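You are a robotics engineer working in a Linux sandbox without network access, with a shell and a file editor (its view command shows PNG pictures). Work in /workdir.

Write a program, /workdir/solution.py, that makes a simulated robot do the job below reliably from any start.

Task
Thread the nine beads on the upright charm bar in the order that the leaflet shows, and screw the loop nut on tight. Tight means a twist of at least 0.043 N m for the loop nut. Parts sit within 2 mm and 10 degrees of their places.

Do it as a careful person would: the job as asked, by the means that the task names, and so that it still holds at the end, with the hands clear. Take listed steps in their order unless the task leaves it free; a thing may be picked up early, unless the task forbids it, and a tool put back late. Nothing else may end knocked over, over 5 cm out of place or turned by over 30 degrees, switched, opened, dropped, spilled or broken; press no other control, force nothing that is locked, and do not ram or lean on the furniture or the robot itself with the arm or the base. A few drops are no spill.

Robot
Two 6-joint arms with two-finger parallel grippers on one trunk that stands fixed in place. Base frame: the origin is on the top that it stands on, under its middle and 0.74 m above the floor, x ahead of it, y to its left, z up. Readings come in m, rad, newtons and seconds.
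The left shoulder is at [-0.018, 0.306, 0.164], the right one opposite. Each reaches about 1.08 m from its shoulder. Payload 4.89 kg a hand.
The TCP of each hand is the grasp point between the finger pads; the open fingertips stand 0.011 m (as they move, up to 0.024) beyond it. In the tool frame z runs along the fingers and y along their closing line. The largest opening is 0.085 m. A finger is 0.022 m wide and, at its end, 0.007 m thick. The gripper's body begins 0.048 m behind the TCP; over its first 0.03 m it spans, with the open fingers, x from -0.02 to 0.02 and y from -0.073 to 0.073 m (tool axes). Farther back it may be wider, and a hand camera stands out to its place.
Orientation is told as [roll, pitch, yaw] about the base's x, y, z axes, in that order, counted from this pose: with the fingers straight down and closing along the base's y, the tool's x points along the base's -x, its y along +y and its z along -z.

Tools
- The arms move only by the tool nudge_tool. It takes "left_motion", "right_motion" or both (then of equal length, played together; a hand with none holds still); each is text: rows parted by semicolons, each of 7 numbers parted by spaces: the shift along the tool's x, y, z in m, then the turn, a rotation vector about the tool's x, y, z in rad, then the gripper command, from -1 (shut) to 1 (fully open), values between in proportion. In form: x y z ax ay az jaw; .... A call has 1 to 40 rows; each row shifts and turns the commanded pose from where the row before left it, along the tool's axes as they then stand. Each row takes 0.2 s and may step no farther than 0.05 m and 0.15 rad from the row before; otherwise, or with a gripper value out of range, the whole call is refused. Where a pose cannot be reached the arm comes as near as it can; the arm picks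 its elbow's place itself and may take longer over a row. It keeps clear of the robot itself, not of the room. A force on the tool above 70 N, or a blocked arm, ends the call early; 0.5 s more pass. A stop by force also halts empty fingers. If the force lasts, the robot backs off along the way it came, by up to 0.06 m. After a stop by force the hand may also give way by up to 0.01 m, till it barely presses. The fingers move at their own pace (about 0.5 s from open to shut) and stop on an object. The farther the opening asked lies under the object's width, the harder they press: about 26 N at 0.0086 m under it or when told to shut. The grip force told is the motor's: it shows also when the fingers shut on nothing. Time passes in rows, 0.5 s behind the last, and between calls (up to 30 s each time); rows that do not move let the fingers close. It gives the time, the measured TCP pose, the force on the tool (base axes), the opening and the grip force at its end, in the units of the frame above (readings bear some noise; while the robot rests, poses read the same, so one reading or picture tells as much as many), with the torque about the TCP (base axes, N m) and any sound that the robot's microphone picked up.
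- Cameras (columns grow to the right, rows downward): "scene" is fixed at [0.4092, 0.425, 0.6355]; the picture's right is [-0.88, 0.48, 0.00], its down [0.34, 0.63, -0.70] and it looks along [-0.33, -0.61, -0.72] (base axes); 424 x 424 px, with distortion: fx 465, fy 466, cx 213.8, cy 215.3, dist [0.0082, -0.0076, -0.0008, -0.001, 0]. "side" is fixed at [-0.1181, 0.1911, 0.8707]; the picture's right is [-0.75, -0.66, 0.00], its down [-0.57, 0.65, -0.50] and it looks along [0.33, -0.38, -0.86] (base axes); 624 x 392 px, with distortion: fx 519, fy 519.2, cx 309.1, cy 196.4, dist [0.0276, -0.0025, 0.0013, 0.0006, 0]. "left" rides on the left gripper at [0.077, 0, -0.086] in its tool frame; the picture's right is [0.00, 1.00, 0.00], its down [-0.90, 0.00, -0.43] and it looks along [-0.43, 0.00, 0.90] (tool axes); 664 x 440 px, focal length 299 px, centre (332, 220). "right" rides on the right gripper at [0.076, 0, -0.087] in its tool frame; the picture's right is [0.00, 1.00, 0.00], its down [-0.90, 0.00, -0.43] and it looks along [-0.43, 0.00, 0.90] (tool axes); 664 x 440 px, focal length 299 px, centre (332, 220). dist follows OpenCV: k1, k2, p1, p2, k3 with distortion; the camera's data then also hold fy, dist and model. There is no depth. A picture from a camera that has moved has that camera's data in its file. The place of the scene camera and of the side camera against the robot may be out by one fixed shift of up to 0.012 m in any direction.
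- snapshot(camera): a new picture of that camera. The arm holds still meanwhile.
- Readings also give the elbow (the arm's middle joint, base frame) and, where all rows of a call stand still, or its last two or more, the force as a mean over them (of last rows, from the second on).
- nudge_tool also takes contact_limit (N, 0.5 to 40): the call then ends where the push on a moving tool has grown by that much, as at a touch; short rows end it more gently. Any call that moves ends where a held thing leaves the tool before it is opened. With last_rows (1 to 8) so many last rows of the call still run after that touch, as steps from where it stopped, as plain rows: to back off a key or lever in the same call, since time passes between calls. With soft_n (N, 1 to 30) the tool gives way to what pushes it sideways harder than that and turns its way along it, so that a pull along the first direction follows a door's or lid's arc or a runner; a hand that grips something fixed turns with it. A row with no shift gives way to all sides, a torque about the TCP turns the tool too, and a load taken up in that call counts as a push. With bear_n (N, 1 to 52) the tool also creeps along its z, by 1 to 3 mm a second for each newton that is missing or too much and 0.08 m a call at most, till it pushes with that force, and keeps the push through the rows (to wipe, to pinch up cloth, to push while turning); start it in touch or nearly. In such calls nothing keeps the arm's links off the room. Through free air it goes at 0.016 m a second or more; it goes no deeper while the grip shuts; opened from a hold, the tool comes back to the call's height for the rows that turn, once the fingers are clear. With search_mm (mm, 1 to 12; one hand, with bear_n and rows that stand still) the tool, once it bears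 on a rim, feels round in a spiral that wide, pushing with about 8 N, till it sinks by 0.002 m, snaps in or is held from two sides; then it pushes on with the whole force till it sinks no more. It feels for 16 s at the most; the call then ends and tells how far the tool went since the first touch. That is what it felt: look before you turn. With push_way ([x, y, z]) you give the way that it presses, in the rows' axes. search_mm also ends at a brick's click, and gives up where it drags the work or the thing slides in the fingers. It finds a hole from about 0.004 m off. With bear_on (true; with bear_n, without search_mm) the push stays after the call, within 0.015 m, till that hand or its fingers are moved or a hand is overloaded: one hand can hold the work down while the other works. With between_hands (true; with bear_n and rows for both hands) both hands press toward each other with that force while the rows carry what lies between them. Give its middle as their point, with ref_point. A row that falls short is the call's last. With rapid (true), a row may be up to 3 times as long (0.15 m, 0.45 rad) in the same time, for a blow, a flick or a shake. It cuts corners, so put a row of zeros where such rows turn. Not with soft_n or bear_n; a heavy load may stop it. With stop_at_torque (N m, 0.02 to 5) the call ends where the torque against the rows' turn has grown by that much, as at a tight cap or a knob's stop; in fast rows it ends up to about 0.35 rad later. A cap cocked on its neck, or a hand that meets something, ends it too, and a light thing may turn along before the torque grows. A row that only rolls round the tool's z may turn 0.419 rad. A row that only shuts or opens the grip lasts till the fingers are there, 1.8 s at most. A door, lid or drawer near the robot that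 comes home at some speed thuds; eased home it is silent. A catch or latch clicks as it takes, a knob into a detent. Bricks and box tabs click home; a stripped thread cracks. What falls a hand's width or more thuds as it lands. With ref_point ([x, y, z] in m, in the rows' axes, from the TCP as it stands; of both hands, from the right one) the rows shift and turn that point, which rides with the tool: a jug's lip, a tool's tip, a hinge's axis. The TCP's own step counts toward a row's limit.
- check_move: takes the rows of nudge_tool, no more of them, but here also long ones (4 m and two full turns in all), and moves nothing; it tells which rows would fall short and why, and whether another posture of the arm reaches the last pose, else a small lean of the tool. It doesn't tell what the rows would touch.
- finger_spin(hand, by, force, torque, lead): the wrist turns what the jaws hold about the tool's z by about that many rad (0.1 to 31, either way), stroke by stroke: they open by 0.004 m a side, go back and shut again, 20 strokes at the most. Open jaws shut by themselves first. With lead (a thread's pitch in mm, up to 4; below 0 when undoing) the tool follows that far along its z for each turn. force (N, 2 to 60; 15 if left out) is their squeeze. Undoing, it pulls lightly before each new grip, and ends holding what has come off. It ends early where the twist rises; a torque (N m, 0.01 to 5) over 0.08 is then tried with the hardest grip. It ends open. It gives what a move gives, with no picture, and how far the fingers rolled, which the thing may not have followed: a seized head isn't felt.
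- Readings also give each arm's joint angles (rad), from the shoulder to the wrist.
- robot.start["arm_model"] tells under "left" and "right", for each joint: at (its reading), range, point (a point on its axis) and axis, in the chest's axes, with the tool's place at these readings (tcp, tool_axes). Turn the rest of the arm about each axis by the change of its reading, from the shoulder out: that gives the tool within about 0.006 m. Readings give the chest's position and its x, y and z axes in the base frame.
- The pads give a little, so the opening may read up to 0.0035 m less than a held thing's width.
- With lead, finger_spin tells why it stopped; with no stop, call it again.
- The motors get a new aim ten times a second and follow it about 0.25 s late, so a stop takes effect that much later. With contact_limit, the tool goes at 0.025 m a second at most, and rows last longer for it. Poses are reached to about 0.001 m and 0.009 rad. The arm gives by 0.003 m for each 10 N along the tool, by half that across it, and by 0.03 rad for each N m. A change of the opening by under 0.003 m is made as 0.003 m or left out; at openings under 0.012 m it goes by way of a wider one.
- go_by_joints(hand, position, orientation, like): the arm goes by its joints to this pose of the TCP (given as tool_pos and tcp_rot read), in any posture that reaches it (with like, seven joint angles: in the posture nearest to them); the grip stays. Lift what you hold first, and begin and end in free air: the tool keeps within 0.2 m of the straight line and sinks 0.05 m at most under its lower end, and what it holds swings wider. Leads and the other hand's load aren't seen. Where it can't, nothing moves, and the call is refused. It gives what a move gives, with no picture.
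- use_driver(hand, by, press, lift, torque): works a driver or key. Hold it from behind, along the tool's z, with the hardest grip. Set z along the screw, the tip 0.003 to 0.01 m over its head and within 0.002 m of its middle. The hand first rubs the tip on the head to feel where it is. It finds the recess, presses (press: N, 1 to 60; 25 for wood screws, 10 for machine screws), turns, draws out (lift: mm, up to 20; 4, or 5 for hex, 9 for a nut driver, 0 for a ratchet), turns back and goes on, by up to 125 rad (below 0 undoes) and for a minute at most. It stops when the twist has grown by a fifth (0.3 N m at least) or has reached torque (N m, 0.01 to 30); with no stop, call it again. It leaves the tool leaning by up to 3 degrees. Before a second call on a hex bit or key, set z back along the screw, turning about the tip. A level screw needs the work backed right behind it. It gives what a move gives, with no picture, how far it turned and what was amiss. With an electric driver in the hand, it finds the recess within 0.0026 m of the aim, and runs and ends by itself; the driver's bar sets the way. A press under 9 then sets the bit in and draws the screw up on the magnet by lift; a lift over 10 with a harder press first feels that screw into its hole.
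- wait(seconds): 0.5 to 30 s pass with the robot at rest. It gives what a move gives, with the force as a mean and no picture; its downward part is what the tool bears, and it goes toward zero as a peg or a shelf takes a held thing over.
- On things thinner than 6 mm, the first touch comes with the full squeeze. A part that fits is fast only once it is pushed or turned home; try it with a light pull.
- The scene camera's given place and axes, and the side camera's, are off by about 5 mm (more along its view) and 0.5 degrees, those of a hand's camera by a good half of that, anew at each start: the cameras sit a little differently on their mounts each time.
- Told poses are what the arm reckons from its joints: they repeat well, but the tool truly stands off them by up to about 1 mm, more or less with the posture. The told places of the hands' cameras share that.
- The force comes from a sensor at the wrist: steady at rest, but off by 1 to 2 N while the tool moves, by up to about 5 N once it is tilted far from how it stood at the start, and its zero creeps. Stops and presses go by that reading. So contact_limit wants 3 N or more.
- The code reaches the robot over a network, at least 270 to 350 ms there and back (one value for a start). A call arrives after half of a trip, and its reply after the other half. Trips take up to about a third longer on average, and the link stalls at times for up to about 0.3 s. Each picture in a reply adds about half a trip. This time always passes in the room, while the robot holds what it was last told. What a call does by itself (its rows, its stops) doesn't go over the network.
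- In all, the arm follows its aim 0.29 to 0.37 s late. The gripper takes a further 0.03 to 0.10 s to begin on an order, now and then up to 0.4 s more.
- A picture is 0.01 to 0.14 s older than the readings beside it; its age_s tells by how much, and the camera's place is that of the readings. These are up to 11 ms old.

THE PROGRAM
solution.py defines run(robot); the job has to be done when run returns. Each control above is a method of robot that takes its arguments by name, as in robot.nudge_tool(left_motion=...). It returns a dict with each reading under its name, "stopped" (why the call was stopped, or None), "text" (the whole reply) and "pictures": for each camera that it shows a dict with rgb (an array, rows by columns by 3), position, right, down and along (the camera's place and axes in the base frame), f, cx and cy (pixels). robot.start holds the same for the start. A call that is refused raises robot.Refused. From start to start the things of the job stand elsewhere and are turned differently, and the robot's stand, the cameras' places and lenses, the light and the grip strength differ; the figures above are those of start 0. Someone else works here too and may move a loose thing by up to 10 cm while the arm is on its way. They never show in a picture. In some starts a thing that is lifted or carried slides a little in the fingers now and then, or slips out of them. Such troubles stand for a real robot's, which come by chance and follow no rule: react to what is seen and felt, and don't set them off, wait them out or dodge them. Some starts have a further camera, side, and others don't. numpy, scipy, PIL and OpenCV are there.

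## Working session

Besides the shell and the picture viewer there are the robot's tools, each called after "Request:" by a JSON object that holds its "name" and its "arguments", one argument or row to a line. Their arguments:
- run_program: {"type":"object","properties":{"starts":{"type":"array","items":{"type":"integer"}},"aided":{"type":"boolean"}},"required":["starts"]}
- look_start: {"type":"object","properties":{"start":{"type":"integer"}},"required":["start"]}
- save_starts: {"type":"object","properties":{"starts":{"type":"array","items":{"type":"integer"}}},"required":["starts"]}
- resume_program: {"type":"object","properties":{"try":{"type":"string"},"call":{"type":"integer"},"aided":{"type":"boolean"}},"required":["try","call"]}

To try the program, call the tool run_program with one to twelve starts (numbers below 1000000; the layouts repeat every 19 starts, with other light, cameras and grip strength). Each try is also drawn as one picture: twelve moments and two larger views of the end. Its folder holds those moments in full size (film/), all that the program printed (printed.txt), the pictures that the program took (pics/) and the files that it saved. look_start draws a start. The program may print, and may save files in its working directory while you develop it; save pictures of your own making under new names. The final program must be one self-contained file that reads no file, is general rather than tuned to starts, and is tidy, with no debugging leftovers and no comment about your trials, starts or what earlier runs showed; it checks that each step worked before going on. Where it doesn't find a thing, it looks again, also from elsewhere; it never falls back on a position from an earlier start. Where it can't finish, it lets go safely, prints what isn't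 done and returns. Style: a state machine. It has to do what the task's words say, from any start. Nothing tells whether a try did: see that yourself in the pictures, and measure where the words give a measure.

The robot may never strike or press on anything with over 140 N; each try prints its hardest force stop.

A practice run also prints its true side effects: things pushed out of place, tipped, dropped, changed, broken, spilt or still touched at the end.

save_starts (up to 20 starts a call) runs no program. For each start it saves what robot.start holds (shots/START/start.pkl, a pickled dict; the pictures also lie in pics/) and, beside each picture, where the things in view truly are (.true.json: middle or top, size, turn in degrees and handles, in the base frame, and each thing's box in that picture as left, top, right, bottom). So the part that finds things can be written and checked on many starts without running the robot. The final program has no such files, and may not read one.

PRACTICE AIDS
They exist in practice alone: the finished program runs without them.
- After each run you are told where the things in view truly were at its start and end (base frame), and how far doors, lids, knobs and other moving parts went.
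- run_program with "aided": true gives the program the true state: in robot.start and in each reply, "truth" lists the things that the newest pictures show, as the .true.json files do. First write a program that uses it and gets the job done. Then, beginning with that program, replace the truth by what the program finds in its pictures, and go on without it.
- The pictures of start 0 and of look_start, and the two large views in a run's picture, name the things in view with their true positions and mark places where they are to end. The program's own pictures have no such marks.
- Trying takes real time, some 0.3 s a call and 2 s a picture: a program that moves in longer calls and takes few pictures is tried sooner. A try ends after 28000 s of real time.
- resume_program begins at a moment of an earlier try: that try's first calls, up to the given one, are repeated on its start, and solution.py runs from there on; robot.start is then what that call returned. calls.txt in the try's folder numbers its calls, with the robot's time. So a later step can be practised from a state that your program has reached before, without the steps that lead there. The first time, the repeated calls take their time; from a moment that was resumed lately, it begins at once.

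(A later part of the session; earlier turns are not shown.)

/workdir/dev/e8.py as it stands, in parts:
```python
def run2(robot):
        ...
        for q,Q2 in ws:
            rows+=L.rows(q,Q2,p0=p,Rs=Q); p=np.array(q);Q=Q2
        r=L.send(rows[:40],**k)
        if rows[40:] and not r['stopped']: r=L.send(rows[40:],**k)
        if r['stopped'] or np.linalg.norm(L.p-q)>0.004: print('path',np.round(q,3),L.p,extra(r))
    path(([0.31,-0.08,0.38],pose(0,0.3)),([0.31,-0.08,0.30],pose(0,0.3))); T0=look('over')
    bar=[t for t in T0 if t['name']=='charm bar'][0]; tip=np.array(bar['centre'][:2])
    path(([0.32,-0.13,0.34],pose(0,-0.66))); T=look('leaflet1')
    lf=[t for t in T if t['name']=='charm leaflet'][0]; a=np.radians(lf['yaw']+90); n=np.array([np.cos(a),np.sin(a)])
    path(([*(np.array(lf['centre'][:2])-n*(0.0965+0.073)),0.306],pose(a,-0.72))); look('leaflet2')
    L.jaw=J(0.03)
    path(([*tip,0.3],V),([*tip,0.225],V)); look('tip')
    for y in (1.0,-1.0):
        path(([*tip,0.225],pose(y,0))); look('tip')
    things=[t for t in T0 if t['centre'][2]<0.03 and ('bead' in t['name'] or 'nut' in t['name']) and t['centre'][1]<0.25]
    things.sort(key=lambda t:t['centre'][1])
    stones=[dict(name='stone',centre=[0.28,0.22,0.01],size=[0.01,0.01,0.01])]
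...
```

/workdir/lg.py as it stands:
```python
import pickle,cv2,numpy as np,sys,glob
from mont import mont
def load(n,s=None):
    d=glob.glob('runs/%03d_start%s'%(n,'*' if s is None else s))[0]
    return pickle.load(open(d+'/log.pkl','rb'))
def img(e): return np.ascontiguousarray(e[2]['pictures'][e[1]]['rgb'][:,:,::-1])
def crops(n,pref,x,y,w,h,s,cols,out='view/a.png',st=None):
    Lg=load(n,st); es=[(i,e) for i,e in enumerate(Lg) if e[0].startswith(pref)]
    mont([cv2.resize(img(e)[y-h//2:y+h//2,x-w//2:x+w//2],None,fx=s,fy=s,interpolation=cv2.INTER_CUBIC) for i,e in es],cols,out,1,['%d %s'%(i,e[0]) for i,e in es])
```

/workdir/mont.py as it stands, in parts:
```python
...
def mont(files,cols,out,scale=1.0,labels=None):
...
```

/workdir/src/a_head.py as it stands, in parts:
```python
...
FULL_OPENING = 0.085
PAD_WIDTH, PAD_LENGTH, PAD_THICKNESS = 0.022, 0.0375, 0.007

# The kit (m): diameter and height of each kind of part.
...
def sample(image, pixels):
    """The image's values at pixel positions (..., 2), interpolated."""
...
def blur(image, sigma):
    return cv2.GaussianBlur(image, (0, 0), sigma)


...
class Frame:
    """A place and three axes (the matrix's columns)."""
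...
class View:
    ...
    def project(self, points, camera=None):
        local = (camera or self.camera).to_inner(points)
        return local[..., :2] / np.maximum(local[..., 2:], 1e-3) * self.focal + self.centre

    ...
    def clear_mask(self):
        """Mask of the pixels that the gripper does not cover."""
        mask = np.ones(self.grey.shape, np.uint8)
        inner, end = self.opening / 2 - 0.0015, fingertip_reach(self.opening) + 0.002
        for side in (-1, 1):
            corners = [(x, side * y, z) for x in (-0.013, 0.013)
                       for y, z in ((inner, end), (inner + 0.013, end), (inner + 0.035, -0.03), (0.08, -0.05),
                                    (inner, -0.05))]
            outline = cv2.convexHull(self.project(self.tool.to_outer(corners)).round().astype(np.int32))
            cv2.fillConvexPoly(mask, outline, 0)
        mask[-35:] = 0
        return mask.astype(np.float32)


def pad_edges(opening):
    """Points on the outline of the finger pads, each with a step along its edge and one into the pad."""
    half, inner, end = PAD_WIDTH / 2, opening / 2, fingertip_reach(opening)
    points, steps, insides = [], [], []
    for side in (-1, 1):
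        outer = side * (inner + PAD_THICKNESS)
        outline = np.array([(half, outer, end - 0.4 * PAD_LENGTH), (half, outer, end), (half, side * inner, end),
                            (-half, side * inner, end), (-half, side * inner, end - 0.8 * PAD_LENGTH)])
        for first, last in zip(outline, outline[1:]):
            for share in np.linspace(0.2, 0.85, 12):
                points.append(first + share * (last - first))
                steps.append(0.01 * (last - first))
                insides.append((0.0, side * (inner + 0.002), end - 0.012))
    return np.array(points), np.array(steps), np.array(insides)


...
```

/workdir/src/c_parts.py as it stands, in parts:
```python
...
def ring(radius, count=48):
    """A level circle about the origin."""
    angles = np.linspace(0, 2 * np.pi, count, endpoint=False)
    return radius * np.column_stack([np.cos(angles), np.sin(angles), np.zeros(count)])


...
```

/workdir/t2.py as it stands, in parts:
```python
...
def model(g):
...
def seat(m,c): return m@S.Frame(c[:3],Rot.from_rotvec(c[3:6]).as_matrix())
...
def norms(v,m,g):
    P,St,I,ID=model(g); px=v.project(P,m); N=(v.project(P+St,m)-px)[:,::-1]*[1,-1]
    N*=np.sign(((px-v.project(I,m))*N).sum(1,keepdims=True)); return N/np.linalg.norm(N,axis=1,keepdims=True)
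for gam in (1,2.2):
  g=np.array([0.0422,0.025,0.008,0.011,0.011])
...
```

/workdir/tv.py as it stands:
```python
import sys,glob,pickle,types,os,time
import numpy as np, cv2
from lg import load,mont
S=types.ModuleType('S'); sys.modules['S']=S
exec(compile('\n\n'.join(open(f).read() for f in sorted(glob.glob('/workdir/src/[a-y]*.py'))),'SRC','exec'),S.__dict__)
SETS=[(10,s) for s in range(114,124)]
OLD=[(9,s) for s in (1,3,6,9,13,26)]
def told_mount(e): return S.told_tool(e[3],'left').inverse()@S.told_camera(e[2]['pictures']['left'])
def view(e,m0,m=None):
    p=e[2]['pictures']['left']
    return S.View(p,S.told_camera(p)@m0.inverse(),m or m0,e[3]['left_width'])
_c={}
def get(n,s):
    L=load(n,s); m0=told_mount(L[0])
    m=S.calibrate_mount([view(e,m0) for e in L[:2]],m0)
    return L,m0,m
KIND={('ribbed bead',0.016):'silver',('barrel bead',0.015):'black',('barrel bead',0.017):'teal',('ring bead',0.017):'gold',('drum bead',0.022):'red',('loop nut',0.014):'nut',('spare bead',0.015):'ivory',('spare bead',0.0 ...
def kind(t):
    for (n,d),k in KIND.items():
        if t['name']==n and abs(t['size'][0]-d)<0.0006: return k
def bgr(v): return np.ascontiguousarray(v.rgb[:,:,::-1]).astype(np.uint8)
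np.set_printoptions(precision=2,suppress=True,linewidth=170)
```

```bash
cd /workdir; python3 - <<'EOF'
s=open('t2.py').read()
s=s[:s.index('for gam in')]
s+='''
for gam in (2.2,1.6):
  g=np.array([0.0425,0.0,0.0069,0.0104,0.0108]); C=np.zeros((len(D),6))
  for reach in (5,3,2,1.5):
    O=[]
    for (s,m,vs),c in zip(D,C):
        v=vs[0]; N=norms(v,m,g); st=v.project(model(g)[0],seat(m,c)); off=np.linspace(-reach,reach,41)[:,None,None]; pl=st+off*N
        ims=[S.blur((w.grey/128)**gam*128,.7) for w in vs]
        r=np.array([S.sample(w,pl+.7*N)-S.sample(w,pl-.7*N) for w in ims]); e=off.ravel()[r.argmax(1)]
        O.append((st,N,e,(abs(e)<reach)&(r.max(1)>3)))
    def res(x,full=False):
        P=model([0.0425,x[0],*x[1:4]])[0]; out=[]; F=[]
        for (s,m,vs),c,(st,N,e,u) in zip(D,x[4:].reshape(-1,6),O):
            d=((vs[0].project(P,seat(m,c))-st)*N).sum(1)-e; F.append(np.where(u,d,np.nan))
            d=d[u]; out+=[np.sign(d)*np.sqrt(np.log1p((d/0.5)**2))*0.5,c[:3]/0.001,c[3:]/0.002]
        return F if full else np.concatenate(out)
    x=least_squares(res,np.r_[g[1:],C.ravel()],x_scale=0.001).x; g[1:]=x[:4]; C=x[4:].reshape(-1,6)
  print(g*1000)
  for (s,m,vs),c,F in zip(D,C,res(x,True)):
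    if gam>2: print(s,c*1000,np.array([np.nanmedian(F[:,i*12:i*12+12]) for i in range(8)]),'%.2f'%(abs(F)<0.7).mean())
  print(C.mean(0)*1000,C.std(0)*1000)
'''
open('t2.py','w').write(s)
EOF
python3 t2.py
```

```text
[42.5   0.45  8.32 10.16  9.73]
114 [-0.25 -0.73  0.22  0.3   0.19 -1.53] [-0.17 -0.15 -0.07 -0.16  0.19  0.19 -0.04  0.05] 0.86
115 [-0.07 -0.84 -0.82  0.34  0.37  0.84] [-0.07  0.07 -0.01 -0.02  0.12 -0.03 -0.01  0.02] 0.87
116 [-0.55 -0.17 -0.9  -0.05 -0.09  1.06] [-0.02  0.12 -0.01  0.   -0.02 -0.01 -0.01 -0.01] 0.89
117 [ 0.43 -0.25 -0.23  0.18  0.33  0.05] [0.14 0.12 0.05 0.07 0.05 0.02 0.03 0.  ] 0.81
118 [-0.02 -0.52  0.02  0.39 -0.17  0.96] [ 0.22  0.07  0.06  0.07 -0.16 -0.   -0.   -0.08] 0.84
119 [ 0.86 -1.05  0.48  0.47  0.74 -0.45] [-0.16  0.08 -0.08 -0.01  0.06 -0.01 -0.    0.07] 0.84
120 [-0.18 -0.33 -0.47  0.09  0.38  0.68] [ 0.05  0.06 -0.   -0.07  0.09  0.12 -0.06  0.03] 0.86
121 [-0.17 -0.74  0.01  0.51 -0.1   0.4 ] [ 0.15  0.01  0.02  0.09  0.06 -0.    0.03 -0.01] 0.86
122 [-0.3  -1.44  0.16  0.65  0.59 -0.9 ] [-0.05 -0.13  0.16 -0.16  0.14  0.14 -0.01  0.14] 0.90
123 [-0.56  0.25  0.01  0.03  0.06  0.71] [-0.    0.    0.03 -0.01  0.23 -0.    0.06  0.13] 0.91
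1 [ 0.29 -1.18 -0.19  0.39  0.43  1.25] [-0.16  0.19 -0.01 -0.09  0.07  0.01 -0.01 -0.02] 0.86
3 [ 0.09 -0.92 -0.36  0.35  0.29  0.27] [-0.23  0.08 -0.04 -0.2   0.16  0.06  0.03  0.04] 0.88
6 [ 0.25  0.11 -1.07 -0.42 -0.22 -1.84] [-0.14 -0.15 -0.03 -0.07 -0.02  0.07  0.08 -0.15] 0.86
9 [-0.38 -0.59 -0.57  0.19  0.06  0.2 ] [ 0.01  0.03  0.08 -0.07  0.09  0.    0.    0.07] 0.77
13 [-0.2  -0.82 -0.63  0.4   0.3   0.57] [-0.15  0.06  0.01 -0.06  0.21  0.   -0.08  0.14] 0.74
26 [ 0.07 -1.09 -0.59  0.42  0.37  1.73] [ 0.29  0.15  0.15  0.07 -0.27  0.   -0.08 -0.09] 0.84
[-0.04 -0.64 -0.31  0.27  0.22  0.25] [0.36 0.46 0.43 0.25 0.27 0.96]
[42.5   0.39  8.28 10.08  9.7 ]
[-0.04 -0.6  -0.29  0.25  0.2   0.24] [0.36 0.47 0.45 0.3  0.26 0.94]
```

```bash
cd /workdir; python3 - <<'EOF'
s=open('src/a_head.py').read()
s=s.replace("PAD_WIDTH, PAD_LENGTH, PAD_THICKNESS = 0.022, 0.0375, 0.007\n","PAD_HALF_WIDTH, PAD_THICKNESS, OPEN_PAD_END = 0.0097, 0.0083, 0.0102\n")
a=s.index("def pad_edges")
s=s[:a]+'''def pad_edges():
    """Points on the outline of the open finger pads, each with a step along its edge and a point inside."""
    half, end = PAD_HALF_WIDTH, OPEN_PAD_END
    points, steps, insides = [], [], []
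    for side in (-1, 1):
        inner, outer = side * FULL_OPENING / 2, side * (FULL_OPENING / 2 + PAD_THICKNESS)
        outline = np.array([(half, outer, end - 0.012), (half, outer, end), (half, inner, end),
                            (-half, inner, end), (-half, inner, end - 0.033)])
        for first, last in zip(outline, outline[1:]):
            for share in np.linspace(0.2, 0.8, 12):
                points.append(first + share * (last - first))
                steps.append(0.01 * (last - first))
                insides.append((0.0, inner + side * 0.002, end - 0.012))
    return np.array(points), np.array(steps), np.array(insides)


def calibrate_mount(views, mount):
    """The camera's true seat on the gripper, from where the open finger pads show. None if they don't."""
    project = views[0].project
    points, steps, insides = pad_edges()
    pixels = project(points, mount)
    normals = (project(points + steps, mount) - pixels)[:, ::-1] * [1, -1]
    normals *= np.sign(((pixels - project(insides, mount)) * normals).sum(1, keepdims=True))
    normals /= np.linalg.norm(normals, axis=1, keepdims=True)
    images = [blur((view.grey / 255) ** 2.2, 0.7) for view in views]

    def seat(change):
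        return mount @ Frame(change[:3], Rotation.from_rotvec(change[3:]).as_matrix())

    def contrast(image, places):
        outside, inside = sample(image, places + normals), sample(image, places - normals)
        return (outside - inside) / (image.mean() + outside)

    span = np.arange(-0.011, 0.0111, 0.0005)
    shifts = np.stack(np.meshgrid(span, span, span[::2]), -1).reshape(-1, 1, 3)
    places = project(points - shifts @ mount.axes.T, mount)
    scores = sum(np.clip(contrast(image, places), -0.1, 0.2).mean(1) for image in images)
    change = np.append(shifts[scores.argmax(), 0], np.zeros(3))

    for reach in (3.0, 1.5):
        offsets = np.linspace(-reach, reach, 31)
        start = project(points, seat(change))
        places = start + offsets[:, None, None] * normals
        rises = np.array([sample(i, places + 0.7 * normals) - sample(i, places - 0.7 * normals) for i in images])
        edges = offsets[rises.argmax(1)]
        usable = np.abs(edges) < reach

        def misfit(trial):
            return (((project(points, seat(trial)) - start) * normals).sum(1) - edges)[usable]

        def cost(trial):
            errors = misfit(trial)
            return np.append(0.5 * np.sign(errors) * np.sqrt(np.log1p((errors / 0.5) ** 2)), trial[3:] / 0.002)

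        change = optimize.least_squares(cost, change, x_scale=0.001).x
    agreeing = (np.abs(misfit(change)) < 0.7).sum() / usable.size
    calibrate_mount.info = (change, agreeing)
    return seat(change) if agreeing > 0.55 else None
'''
open('src/a_head.py','w').write(s)
EOF
cat > t1.py <<'EOF'
from tv import *
TC=pickle.load(open('truecam.pkl','rb'))
for n,s in SETS+OLD:
    L=load(n,s); m0=told_mount(L[0]); out=[]
    for es in (L[:2],L[:1],L[1:2]):
        t=time.time(); m=S.calibrate_mount([view(e,m0) for e in es],m0); c,a=S.calibrate_mount.info
        out.append('%s %.2f'%(c[[0,1,2,5]]*1000,a))
    print(s,*out,TC[s][[0,1,2,5]]*1000)
EOF
python3 t1.py
```

```text
114 [ 3.33 -1.95  2.55  0.6 ] 0.87 [ 3.33 -1.94  2.53  0.19] 0.78 [ 3.36 -1.98  2.56  0.99] 0.95 [ 3.78 -1.14  2.24  3.1 ]
115 [ 1.71  1.16 -3.18  1.19] 0.89 [ 1.7   1.18 -3.17  0.82] 0.82 [ 1.73  1.18 -3.18  1.05] 0.95 [ 1.82  1.94 -2.35  0.6 ]
116 [-1.7   1.87 -1.35  0.48] 0.86 [-1.73  1.86 -1.37  0.11] 0.86 [-1.72  1.89 -1.32  0.33] 0.86 [-0.36  2.14 -0.52  1.09]
117 [-1.68 -0.45 -4.03  0.68] 0.82 [-1.68 -0.42 -4.01  0.28] 0.74 [-1.67 -0.45 -4.03  0.87] 0.89 [-1.87 -0.11 -3.88  1.37]
118 [-4.09 -2.58 -0.14  1.47] 0.83 [-4.14 -2.61 -0.16  0.83] 0.73 [-4.14 -2.57 -0.14  1.12] 0.93 [-3.69 -2.11 -0.22  1.54]
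119 [ 1.94 -1.67  2.14 -1.81] 0.81 [ 1.98 -1.67  2.1  -1.26] 0.72 [ 1.97 -1.65  2.17 -1.6 ] 0.92 [ 0.58 -0.32  1.51 -3.  ]
120 [ 1.34 -3.53  1.23  2.59] 0.84 [ 1.36 -3.46  1.23  1.76] 0.73 [ 1.38 -3.54  1.29  2.18] 0.94 [ 0.88 -3.19  1.65  1.44]
121 [-2.02 -3.43 -2.75 -2.61] 0.82 [-2.03 -3.39 -2.78 -1.28] 0.75 [-2.06 -3.43 -2.72 -2.33] 0.89 [-1.43 -2.83 -2.77 -3.32]
122 [ 1.05  0.9  -0.77 -2.2 ] 0.90 [ 1.1   0.94 -0.86 -1.23] 0.88 [ 1.06  0.9  -0.71 -2.14] 0.92 [ 1.62  2.63 -1.06 -1.65]
123 [ 0.74 -1.23 -2.83  3.4 ] 0.91 [ 0.72 -1.21 -2.91  2.44] 0.89 [ 0.73 -1.24 -2.78  2.8 ] 0.92 [ 1.34 -1.45 -2.91  3.85]
1 [ 0.5   0.45  3.32 -0.  ] 0.88 [0.47 0.49 3.27 0.15] 0.85 [0.52 0.45 3.38 0.22] 0.96 [ 0.61  1.98  3.35 -0.98]
3 [ 2.98 -1.82 -0.19  2.04] 0.88 [ 2.97 -1.81 -0.21  1.34] 0.86 [ 3.   -1.83 -0.17  1.73] 0.88 [ 2.81 -1.29  0.23  2.12]
6 [0.63 0.64 1.55 1.73] 0.88 [0.63 0.69 1.46 1.13] 0.80 [0.68 0.65 1.62 1.46] 0.95 [-0.03  0.55  2.59  4.19]
9 [-0.08 -3.19  0.41  1.45] 0.78 [-0.07 -3.23  0.31  0.42] 0.64 [-0.09 -3.17  0.46  1.24] 0.96 [ 0.49 -3.03  1.1   2.13]
13 [ 3.12 -2.99  1.13  3.02] 0.74 [ 3.14 -3.01  1.05  2.53] 0.78 [ 3.16 -3.03  1.25  1.91] 0.75 [ 2.95 -2.27  1.74  3.54]
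26 [-3.87 -1.42 -0.92  3.66] 0.86 [-3.9  -1.39 -1.09  2.55] 0.81 [-3.91 -1.39 -0.84  2.79] 0.91 [-4.34 -0.59 -0.25  2.17]
```

```bash
cd /workdir; cat > t4.py <<'EOF'
from tv import *
acc=[]
for n,s in SETS[:5]:
    L,m0,m=get(n,s); e=L[2]; v=view(e,m0,m)
    lf=[t for t in e[2]['truth'] if t['name']=='charm leaflet'][0]; a=np.radians(lf['yaw']+90)
    fw=np.array([np.cos(a),np.sin(a),0]); rt=np.array([np.sin(a),-np.cos(a),0]); sl=np.radians(55)
    o=np.array([*lf['centre'][:2],0])-fw*0.0965; up=fw*np.cos(sl)+S.UP*np.sin(sl)
    u,w=np.meshgrid(np.arange(-0.23,0.23,0.0004),np.arange(0.34,-0.02,-0.0004))
    im=S.sample(v.rgb,v.project(o+u[...,None]*rt+w[...,None]*up))
    g=im.mean(2); r=S.blur(g,6)-S.blur(g,1.5)
    from scipy.signal import find_peaks
    pv=r[130:600].mean(0); ph=r[:,80:1080].mean(1)
    print(s,'u',u[0][find_peaks(pv,height=pv.max()*0.4,distance=10)[0]]*1000,'w',w[:,0][find_peaks(ph,height=ph.max()*0.4,distance=10)[0]]*1000)
    if s==116: 
        im=im[:,:,::-1].astype(np.uint8).copy()
        for x in range(-200,201,50): cv2.putText(im,str(x),(int((x+230)/0.4),890),0,0.5,(0,0,255)); cv2.line(im,(int((x+230)/0.4),860),(int((x+230)/0.4),900),(0,0,255))
        for y in range(0,331,30): cv2.putText(im,str(y),(0,int((340-y)/0.4)),0,0.5,(0,0,255)); cv2.line(im,(0,int((340-y)/0.4)),(40,int((340-y)/0.4)),(0,0,255))
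        cv2.imwrite('view/a.png',im)
EOF
python3 t4.py
```

```text
114 u [-174.8  -86.4  -43.2   -2.4   42.    50.8   83.6] w [282.4 187.2   0.8]
115 u [-227.2 -173.2 -127.2  -86.   -43.2  -35.2   -1.6   42.4   51.2   84.8  172. ] w [187.2  95.6   8.8   0.8]
116 u [-174.   -86.   -42.8  -34.8   -1.6   42.8   51.6   85.2  173.6] w [284.   10.    1.6]
117 u [-174.8  -87.2  -44.   -36.4   -3.2   41.2   50.    83.2  171.2] w [283.2  96.   10.    0.8]
118 u [-174.8  -86.8  -44.   -36.4   -2.8   41.6   50.4   83.6  171.6] w [282.4   8.8   0.4]
```

View /workdir/view/a.png

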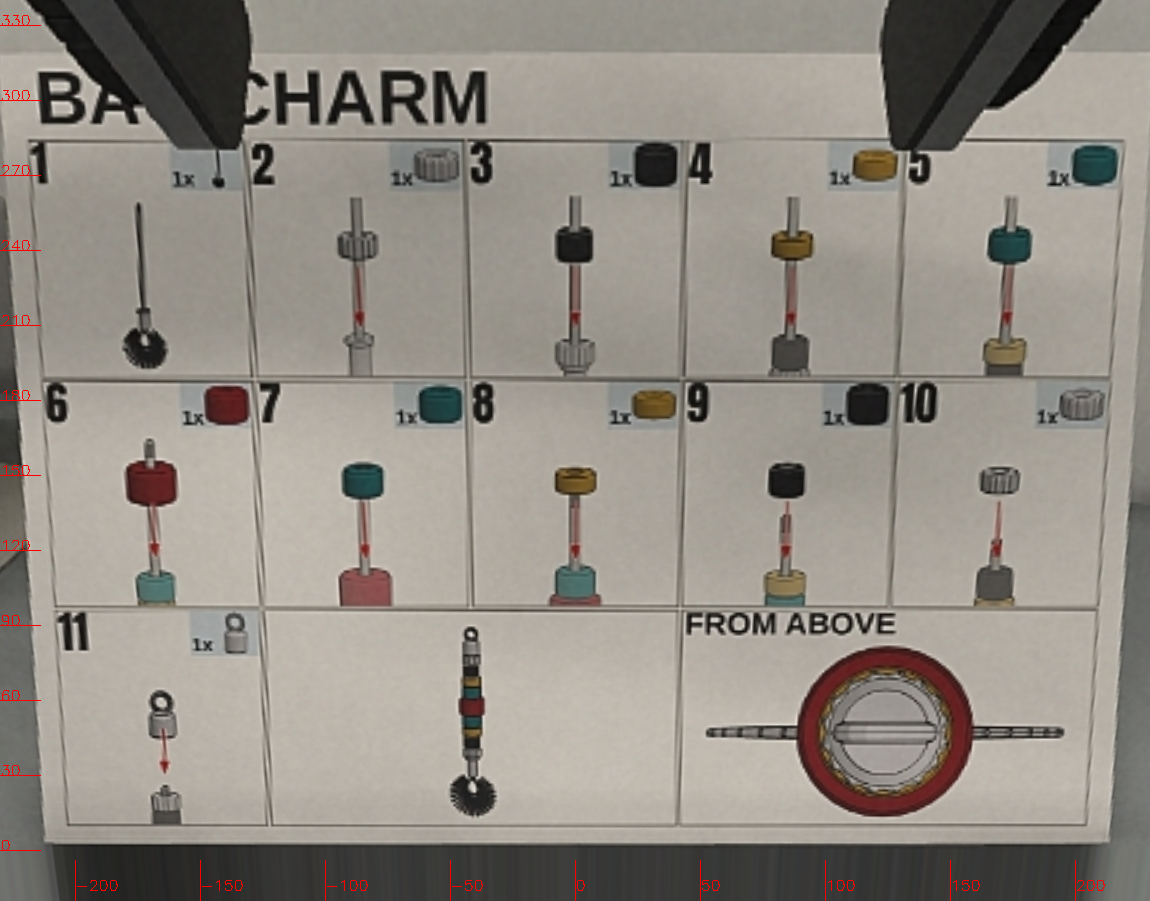

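```bash
cd /workdir; sed -i 's/np.radians(55)/np.radians(60)/; s/height=pv.max()\*0.4/height=pv.max()*0.25/; s/height=ph.max()\*0.4/height=ph.max()*0.3/; s/SETS\[:5\]/SETS[:4]/' t4.py; python3 t4.py; python3 -c "
import cv2; i=cv2.imread('/workdir/view/a.png'); cv2.imwrite('/workdir/view/a.png',i[100:520])"
```

```text
114 u [-214.8 -204.  -164.8 -123.6  -83.6  -42.   -34.4   -2.4   40.    47.6   78.4  120.8  161.6  200.4  211.2] w [306.4 296.8 280.8 274.4 186.4 172.   98.   10.    0.8]
115 u [-213.6 -202.4 -163.2 -122.4  -82.8  -41.2  -34.    -1.6   40.4   48.    80.4  121.6  162.4  202.8  214.4] w [274.4 260.4 186.4 171.6  97.6  46.8   9.2   0.8]
116 u [-213.6 -202.8 -163.6 -122.8  -82.8  -40.4  -33.2   -1.6   41.2   49.2   80.4  122.8  162.   203.6  214.8] w [276.  187.2  98.8  10.4   1.6]
117 u [-214.4 -203.6 -164.4 -123.6 -117.2  -84.   -42.   -34.4   -2.8   39.6   47.2   74.    78.8  120.8  155.2  160.4  201.6  212.8] w [275.2 187.2  98.   10.4   1.2]
```

View /workdir/view/a.png

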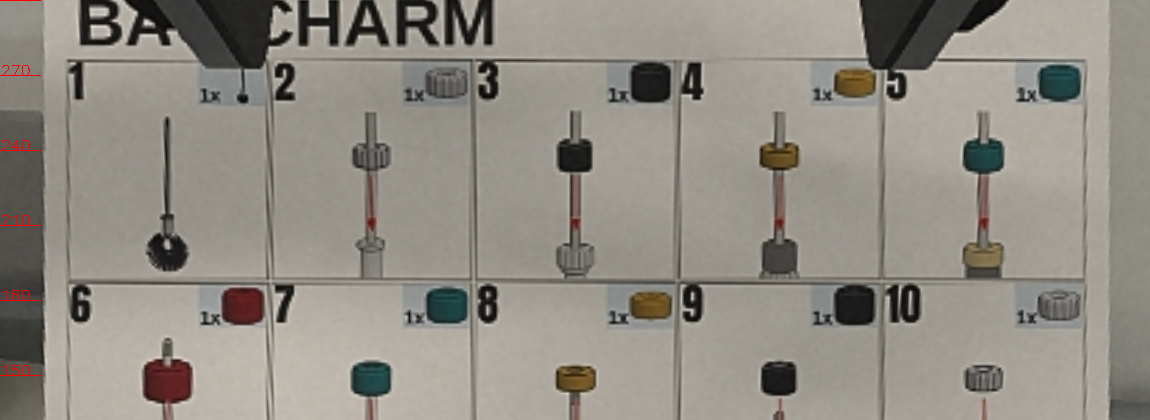

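```bash
cd /workdir; cat > src/b_leaflet.py <<'EOF'
# --------------------------------------------------------------------------- the leaflet

LEAFLET_SLOPE = np.radians(60)
LEAFLET_HALF_WIDTH = 0.21
COLUMN_LINES = -0.2005 + 0.0802 * np.arange(6)
ROW_LINES = 0.0120 + 0.0872 * np.arange(4)
HUES = {"red": 357, "gold": 42, "green": 115, "teal": 180, "purple": 265}


def on_leaflet(poses, across, up):
    """Points of the sheet in the base frame. A pose is x, y and yaw of the middle of its lower edge."""
    x, y, yaw = np.moveaxis(np.asarray(poses)[..., None], -2, 0)
    ahead = np.asarray(up) * np.cos(LEAFLET_SLOPE)
    return np.stack(np.broadcast_arrays(x + ahead * np.cos(yaw) + across * np.sin(yaw),
                                        y + ahead * np.sin(yaw) - across * np.cos(yaw),
                                        np.asarray(up) * np.sin(LEAFLET_SLOPE)), -1)


def find_leaflet(view):
    """The pose at which the ruled grid of the leaflet matches the picture's thin dark lines, or None."""
    shade = np.log(view.grey + 12)
    lines = []
    for axis, (across, up) in enumerate((np.meshgrid(np.linspace(-0.19, 0.19, 12), ROW_LINES),
                                         np.meshgrid(COLUMN_LINES, np.linspace(0.11, 0.24, 7)))):
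        smooth = ndimage.gaussian_filter(shade, np.roll([0.8, 2.5], axis))
        ridge = np.minimum(np.roll(smooth, 3, axis), np.roll(smooth, -3, axis)) - smooth
        lines.append((np.clip(ridge / 0.05, 0, 1) * view.clear_mask, across.ravel(), up.ravel()))

    def match(poses, slack):
        return sum(sample(cv2.dilate(ridge, np.ones((slack, slack), np.uint8)),
                          view.project(on_leaflet(poses, across, up))).mean(-1) for ridge, across, up in lines) / 2

    def lattice(*spans):
        return np.stack(np.meshgrid(*spans), -1).reshape(-1, 3)

    spots = lattice(np.arange(0.32, 0.6, 0.006), np.arange(-0.42, 0.2, 0.006), [0.0])
    yaws = np.arange(-0.42, 0.43, 0.03)
    poses = np.concatenate([spots + [0, 0, yaw] for yaw in yaws])
    scores = np.concatenate([match(spots + [0, 0, yaw], 7) for yaw in yaws])
    nearby = lattice(*[np.linspace(-1, 1, 7)] * 3) * [0.006, 0.006, 0.024]
    poses = np.concatenate([pose + nearby for pose in poses[np.argsort(-scores)[:20]]])
    poses = poses[match(poses, 3).argmax()] + nearby / 2
    scores = match(poses, 1)
    find_leaflet.info = scores.max()
    return poses[scores.argmax()] if scores.max() > 0.45 else None


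def colour_name(colour):
    """The name of a colour that is given against a neutral ground of brightness one."""
    hue, saturation, value = cv2.cvtColor(np.float32([[colour]]), cv2.COLOR_RGB2HSV)[0, 0]
    if saturation > 0.36:
        return min(HUES, key=lambda name: abs((hue - HUES[name] + 180) % 360 - 180))
    return "black" if value < 0.5 else "pale"


def read_order(view, pose):
    """The beads of steps 2 to 10, from the picture of the part in each step's corner. None if one is hidden."""
    order = []
    read_order.info = []
    across, up = (span.ravel() for span in np.meshgrid(np.linspace(-0.004, 0.004, 7), np.linspace(-0.003, 0.001, 5)))
    for cell in range(1, 10):
        right, top = COLUMN_LINES[cell % 5 + 1], ROW_LINES[3 - cell // 5]
        icon = view.project(on_leaflet(pose, right - 0.011 + across, top - 0.009 + up))
        paper = view.project(on_leaflet(pose, right - 0.012 + across, top - 0.035 + up))
        if sample(view.clear_mask, icon).mean() < 0.9:
            return None
        colour = np.median(sample(view.rgb, icon), 0) / np.median(sample(view.rgb, paper), 0)
        read_order.info.append(colour)
        name = colour_name(colour)
        order.append(name if name != "pale" else "silver" if colour[2] > 0.98 * colour[0] else "ivory")
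    return order
EOF
python3 - <<'EOF'
s=open('/workdir/src/a_head.py').read()
s=s.replace("        mask[-35:] = 0\n","        mask[-35:] = mask[:2] = mask[:, :2] = mask[:, -2:] = 0\n")
open('/workdir/src/a_head.py','w').write(s)
EOF
cat > t4.py <<'EOF'
from tv import *
from scipy.optimize import minimize
for n,s in SETS+OLD:
    L,m0,m=get(n,s)
    for e in L[1:3 if n==10 else 2]:
        v=view(e,m0,m); t0=time.time()
        lf=[t for t in e[2]['truth'] if t['name']=='charm leaflet'][0]; a=np.radians(lf['yaw']+90)
        p=S.find_leaflet(v); 
        if p is None: print(s,None,S.find_leaflet.info); continue
        o=S.read_order(v,p); I=np.array(S.read_order.info)
        print(s,(p-[lf['centre'][0]-0.0965*np.cos(a),lf['centre'][1]-0.0965*np.sin(a),a])*1000,'%.2f %.1fs'%(S.find_leaflet.info,time.time()-t0),o and ''.join(k[0] for k in o),I[[0,8,1]].ravel() if o else '')
EOF
python3 t4.py
```

```text
114 [-1.51  0.32  9.45] 0.67 0.5s sbgtrtgbs [0.67 0.67 0.69 0.62 0.61 0.64 0.18 0.19 0.19]
114 [-2.51  0.32  5.45] 0.66 0.6s sbgtrtgbs [0.63 0.63 0.66 0.62 0.62 0.63 0.2  0.2  0.2 ]
115 [ -3.5   2.  -12. ] 0.64 0.6s sbgtrtgbs [0.62 0.63 0.65 0.61 0.62 0.63 0.18 0.19 0.2 ]
115 [-3.5  1.  -8. ] 0.61 1.1s sbgtrtgbs [0.63 0.63 0.65 0.62 0.63 0.64 0.17 0.17 0.19]
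116 [ -0.97   0.76 -14.53] 0.55 0.9s None 
116 [-4.97 -1.24  1.47] 0.47 0.6s None 
117 [-2.03  1.09 -2.72] 0.62 0.6s sbgtrtgbs [0.67 0.68 0.69 0.64 0.65 0.66 0.18 0.18 0.19]
117 [-2.03  1.09 -0.72] 0.56 0.7s None 
118 [-2.97  1.29  0.89] 0.66 0.6s sbgtrtgbs [0.65 0.64 0.66 0.62 0.61 0.62 0.19 0.19 0.2 ]
118 [-2.97  1.29  2.89] 0.63 0.8s sbgtrtgbs [0.64 0.64 0.65 0.65 0.65 0.66 0.19 0.19 0.2 ]
119 [-2.87 -0.41  7.27] 0.65 0.8s sbgtrtgbs [0.63 0.63 0.66 0.62 0.62 0.64 0.18 0.17 0.18]
119 [-2.87  0.59  1.27] 0.57 0.6s sbgtrtgbs [0.63 0.64 0.66 0.63 0.63 0.65 0.19 0.19 0.19]
120 [-2.22 -2.24  5.83] 0.52 0.6s sbgtrtgbs [0.69 0.69 0.7  0.61 0.62 0.64 0.18 0.18 0.19]
120 [-2.22 -1.24 -2.17] 0.47 0.8s sbgtrtgbs [0.67 0.69 0.7  0.6  0.61 0.63 0.18 0.18 0.19]
121 [-3.63  2.95 -7.64] 0.63 0.8s sbgtrtgbs [0.61 0.61 0.63 0.61 0.6  0.62 0.18 0.18 0.19]
121 [ -2.63   2.95 -11.64] 0.64 0.6s sbgtrtgbs [0.64 0.64 0.66 0.61 0.62 0.63 0.18 0.19 0.19]
122 [-3.03  0.09  1.28] 0.60 0.8s sbgtrtgbs [0.69 0.7  0.71 0.62 0.63 0.65 0.19 0.2  0.21]
122 [-3.03  0.09 -0.72] 0.55 0.6s sbgtrtgbs [0.69 0.68 0.7  0.58 0.58 0.61 0.19 0.2  0.21]
123 [-1.03  0.09 -0.72] 0.54 0.6s sbgtrtgbs [0.64 0.65 0.66 0.6  0.61 0.63 0.18 0.18 0.19]
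123 [-2.03 -0.91 -0.72] 0.54 0.8s sbgtrtgbs [0.64 0.64 0.66 0.61 0.61 0.62 0.19 0.2  0.2 ]
1 [-2.5  3.  -8. ] 0.46 0.6s None 
3 None 0.44647887
6 None 0.44378322
9 [-3.03 -0.91  5.28] 0.48 0.7s None 
13 [ -3.27  -0.41 -12.01] 0.55 0.7s None 
26 [-3.63  0.95 -9.64] 0.50 0.6s None 
```

```bash
cd /workdir; cat > t4b.py <<'EOF'
from tv import *
from scipy.optimize import minimize
from scipy import ndimage
R=[]
for n,s in SETS:
    L,m0,m=get(n,s)
    for e in L[1:3]:
        v=view(e,m0,m); p=S.find_leaflet(v); sh=np.log(v.grey+12); rid=[]
        for ax in (0,1):
            sm=ndimage.gaussian_filter(sh,np.roll([0.8,2.5],ax)); rid.append(np.clip((np.minimum(np.roll(sm,3,ax),np.roll(sm,-3,ax))-sm)/0.1,0,1))
        def f(x):
            C=(np.arange(6)-2.5)*0.0802; Rw=x[3]+x[4]*np.arange(4); t=0
            for r,(a,u) in zip(rid,(np.meshgrid(np.linspace(-0.19,0.19,40),Rw),np.meshgrid(C,np.linspace(0.11,0.24,20)))):
                t+=S.sample(r,v.project(S.on_leaflet(x[:3],a.ravel(),u.ravel()))).mean()
            return -t
        x0=np.r_[p,0.012,0.0872]; r=minimize(f,x0,method='Nelder-Mead',options=dict(initial_simplex=np.vstack([x0,x0+np.diag([.002,.002,.005,.001,.0005])]),xatol=1e-5)); R.append(r.x[3:])
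print(np.median(R,0)*1000,np.std(R,0)*1000)
EOF
python3 t4b.py
```

```text
[13.69 87.34] [0.95 0.07]
```

```bash
cd /workdir; python3 - <<'EOF'
s=open('/workdir/src/b_leaflet.py').read()
s=s.replace("0.0120 + 0.0872","0.0135 + 0.0873")
s=s.replace("""    scores = match(poses, 1)
    find_leaflet.info = scores.max()
    return poses[scores.argmax()] if scores.max() > 0.45 else None
""","""    pose = poses[match(poses, 1).argmax()]
    find_leaflet.info = match(pose, 3)
    return pose if match(pose, 3) > 0.55 else None
""").replace("colour[2] > 0.98 * colour[0]","colour[2] > 0.96 * colour[0]")
open('/workdir/src/b_leaflet.py','w').write(s)
EOF
python3 t4.py | awk '{print $1,$(NF>8?5:3),$(NF>8?6:4),$(NF>8?7:5),$(NF>8?8:6)}' | paste - - - ; python3 -c "
from tv import *
for n,s in SETS[:5]:
    L,m0,m=get(n,s); v=view(L[1],m0,m); v.grey=np.roll(v.grey,200,1) if s%2 else v.grey[::-1].copy(); S.find_leaflet(v); print(S.find_leaflet.info)
"
```

```text
114 0.79 0.6s sbgtrtgbs [0.66	114 0.76 0.6s sbgtrtgbs [0.65	115 -10. ] 0.73 0.7s
115 -12. ] 0.72 0.6s	116 -0.24 -4.53] 0.77 0.6s	116 -0.24 -4.53] 0.78 0.7s
117 0.79 0.6s sbgtrtgbs [0.68	117 1.09 -2.72] 0.74 0.6s	118 0.76 0.8s sbgtrtgbs [0.65
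118 0.78 0.5s sbgtrtgbs [0.65	119 0.75 0.7s sbgtrtgbs [0.64	119 0.72 0.6s sbgtrtgbs [0.65
120 0.75 0.6s sbgtrtgbs [0.69	120 0.77 0.6s sbgtrtgbs [0.67	121 0.73 0.6s sbgtrtgbs [0.62
121 0.77 0.6s sbgtrtgbs [0.63	122 0.70 0.6s sbgtrtgbs [0.7	122 0.71 0.5s sbgtrtgbs [0.69
123 0.73 0.7s sbgtrtgbs [0.65	123 0.73 0.6s sbgtrtgbs [0.66	1 -10. ] 0.56 0.7s
3 0.09 -6.72] 0.57 0.6s	6 -2.24 5.83] 0.63 0.6s	9 -0.91 5.28] 0.58 0.6s
13 -0.41 -8.01] 0.67 0.6s	26 -4.63 0.95 -11.64] 0.59	
0.29224402
0.47647065
0.33731216
0.44552833
0.37075344
```

```bash
cd /workdir; sed -i 's/match(pose, 3) > 0.55/match(pose, 3) > 0.6/' src/b_leaflet.py; cat >> src/c_parts.py <<'EOF'


def disc(outer, inner=-1.0):
    """An averaging kernel over a disc or an annulus, with radii in pixels."""
    span = np.arange(-int(outer), int(outer) + 1)
    distance = np.hypot(*np.meshgrid(span, span))
    kernel = ((distance <= outer) & (distance > inner)).astype(np.float32)
    return kernel / kernel.sum()


class Plan:
    """A view redrawn from straight above, at the height of a part's middle."""
    HEIGHT = 0.011

    def __init__(self, view, low, high, blockers=()):
        self.step = (view.camera.origin[2] - self.HEIGHT) / view.focal
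        self.low = np.array(low, float)
        x, y = np.meshgrid(np.arange(low[0], high[0], self.step), np.arange(low[1], high[1], self.step))
        self.places = np.stack([x, y], -1)
        pixels = view.project(np.stack([x, y, np.full_like(x, self.HEIGHT)], -1))
        clear = view.clear_mask.copy()
        for corners in blockers:
            cv2.fillConvexPoly(clear, cv2.convexHull(view.project(corners).round().astype(np.int32)), 0.0)
        self.seen = sample(clear, pixels) > 0.99
        self.rgb = sample(blur(view.rgb, 0.6), pixels)
        if self.seen.any():
            self.rgb[~self.seen] = np.median(self.rgb[self.seen], 0)
        window = int(0.022 / self.step) * 2 + 1
        self.ground = blur(cv2.medianBlur(self.rgb.astype(np.uint8), window).astype(np.float32), 2)
        self.oddness = np.linalg.norm(np.log((self.rgb + 12) / (self.ground + 12)), axis=-1)

    def pixel(self, places):
        return (np.asarray(places)[..., :2] - self.low) / self.step

    def blobs(self):
        """Places where something about as wide as a bead stands out from its ground."""
        odd = np.clip(self.oddness, 0, 0.6)
        inside = cv2.filter2D(odd, -1, disc(0.007 / self.step))
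        around = cv2.filter2D(odd, -1, disc(0.017 / self.step, 0.013 / self.step))
        whole = cv2.filter2D(self.seen.astype(np.float32), -1, disc(0.008 / self.step)) > 0.9
        score = blur(inside - around, 0.0015 / self.step) * whole
        peaks = (score == ndimage.maximum_filter(score, int(0.018 / self.step))) & (score > 0.13)
        self.info = score[peaks]
        return self.places[peaks]
EOF
cat > t5.py <<'EOF'
from tv import *
ims=[]; rows=[]
def blockers(T,L):
    T0=L[0][2]['truth']; bar=[t for t in T0 if t['name']=='charm bar'][0]['centre']
    lf=[t for e in L[:2] for t in e[2]['truth'] if t['name']=='charm leaflet'][0]; a=np.radians(lf['yaw']+90); p=[lf['centre'][0]-0.099*np.cos(a),lf['centre'][1]-0.099*np.sin(a),a]
    B=np.array([*bar[:2],0])
    return [B+np.vstack([S.ring(0.014,12),S.ring(0.008,12)+[0,0,0.18]]),B+np.array([(x,y,z) for x in(-.05,.05) for y in(-.038,.038) for z in(0,0.03)]),S.on_leaflet(p,np.array([-.215,.215,-.215,.215]),np.array([-0.005,-0.005,.15,.15]))]
if __name__=='__main__':
  for n,s in SETS+OLD:
    L,m0,m=get(n,s); e=L[0]; v=view(e,m0,m); t0=time.time()
    P=S.Plan(v,(0.04,-0.42),(0.44,0.3),blockers(None,L)); B=P.blobs(); dt=time.time()-t0
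    T=[t for t in e[2]['truth'] if kind(t)]; out={}; un=[]
    for b,sc in zip(B,P.info):
        d=[np.linalg.norm(b-t['centre'][:2]) for t in T]; i=np.argmin(d)
        if d[i]<0.007: out[i]='%s %.2f'%(kind(T[i])[0],sc)
        else: un.append('%.2f'%sc)
    print(s,'%.1fs'%dt,len(T),len(out),[o for o in out.values() if o[0] in 'snb'],len(un),'miss',[kind(t) for i,t in enumerate(T) if i not in out])
    im=P.rgb[:,:,::-1].astype(np.uint8).copy()
    for b in B: cv2.circle(im,tuple(P.pixel(b).astype(int)),10,(0,0,255),1)
    ims.append(im)
  mont([ims[i] for i in (0,1,5,8,11,14,15,2)],4,'view/a.png')
EOF
python3 t5.py
```

```text
114 0.1s 12 11 ['b 0.47', 's 0.37', 'b 0.49', 's 0.43'] 67 miss ['nut']
115 0.0s 12 12 ['s 0.31', 'b 0.46', 'b 0.47', 'n 0.33', 's 0.41'] 58 miss []
116 0.0s 12 11 ['b 0.47', 's 0.40', 'b 0.49', 's 0.41'] 61 miss ['nut']
117 0.0s 12 11 ['b 0.47', 's 0.36', 'b 0.48', 's 0.41'] 56 miss ['nut']
118 0.1s 12 11 ['b 0.49', 's 0.34', 'n 0.35', 'b 0.49', 's 0.44'] 54 miss ['red']
119 0.1s 12 11 ['b 0.45', 's 0.32', 'n 0.30', 'b 0.48', 's 0.39'] 52 miss ['purple']
120 0.0s 12 9 ['s 0.28', 'b 0.45', 'b 0.48', 'n 0.26', 's 0.41'] 61 miss ['red', 'teal', 'purple']
121 0.1s 12 11 ['b 0.47', 's 0.34', 'n 0.31', 'b 0.47', 's 0.41'] 50 miss ['red']
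122 0.1s 12 11 ['b 0.46', 's 0.31', 'n 0.33', 'b 0.47', 's 0.39'] 47 miss ['red']
123 0.0s 12 12 ['s 0.32', 'b 0.46', 'b 0.48', 'n 0.25', 's 0.39'] 52 miss []
1 0.0s 12 12 ['s 0.28', 'b 0.46', 'b 0.48', 'n 0.30', 's 0.43'] 36 miss []
3 0.1s 12 11 ['b 0.47', 's 0.32', 'n 0.31', 'b 0.46', 's 0.39'] 48 miss ['red']
6 0.1s 12 10 ['s 0.33', 'b 0.47', 'b 0.48', 'n 0.28', 's 0.43'] 58 miss ['teal', 'purple']
9 0.0s 12 11 ['b 0.48', 'b 0.48', 'n 0.32', 's 0.43'] 52 miss ['silver']
13 0.1s 12 12 ['s 0.37', 'b 0.49', 'b 0.50', 'n 0.35', 's 0.44'] 48 miss []
26 0.0s 12 10 ['b 0.47', 's 0.34', 'n 0.27', 'b 0.48', 's 0.40'] 48 miss ['gold', 'ivory']
```

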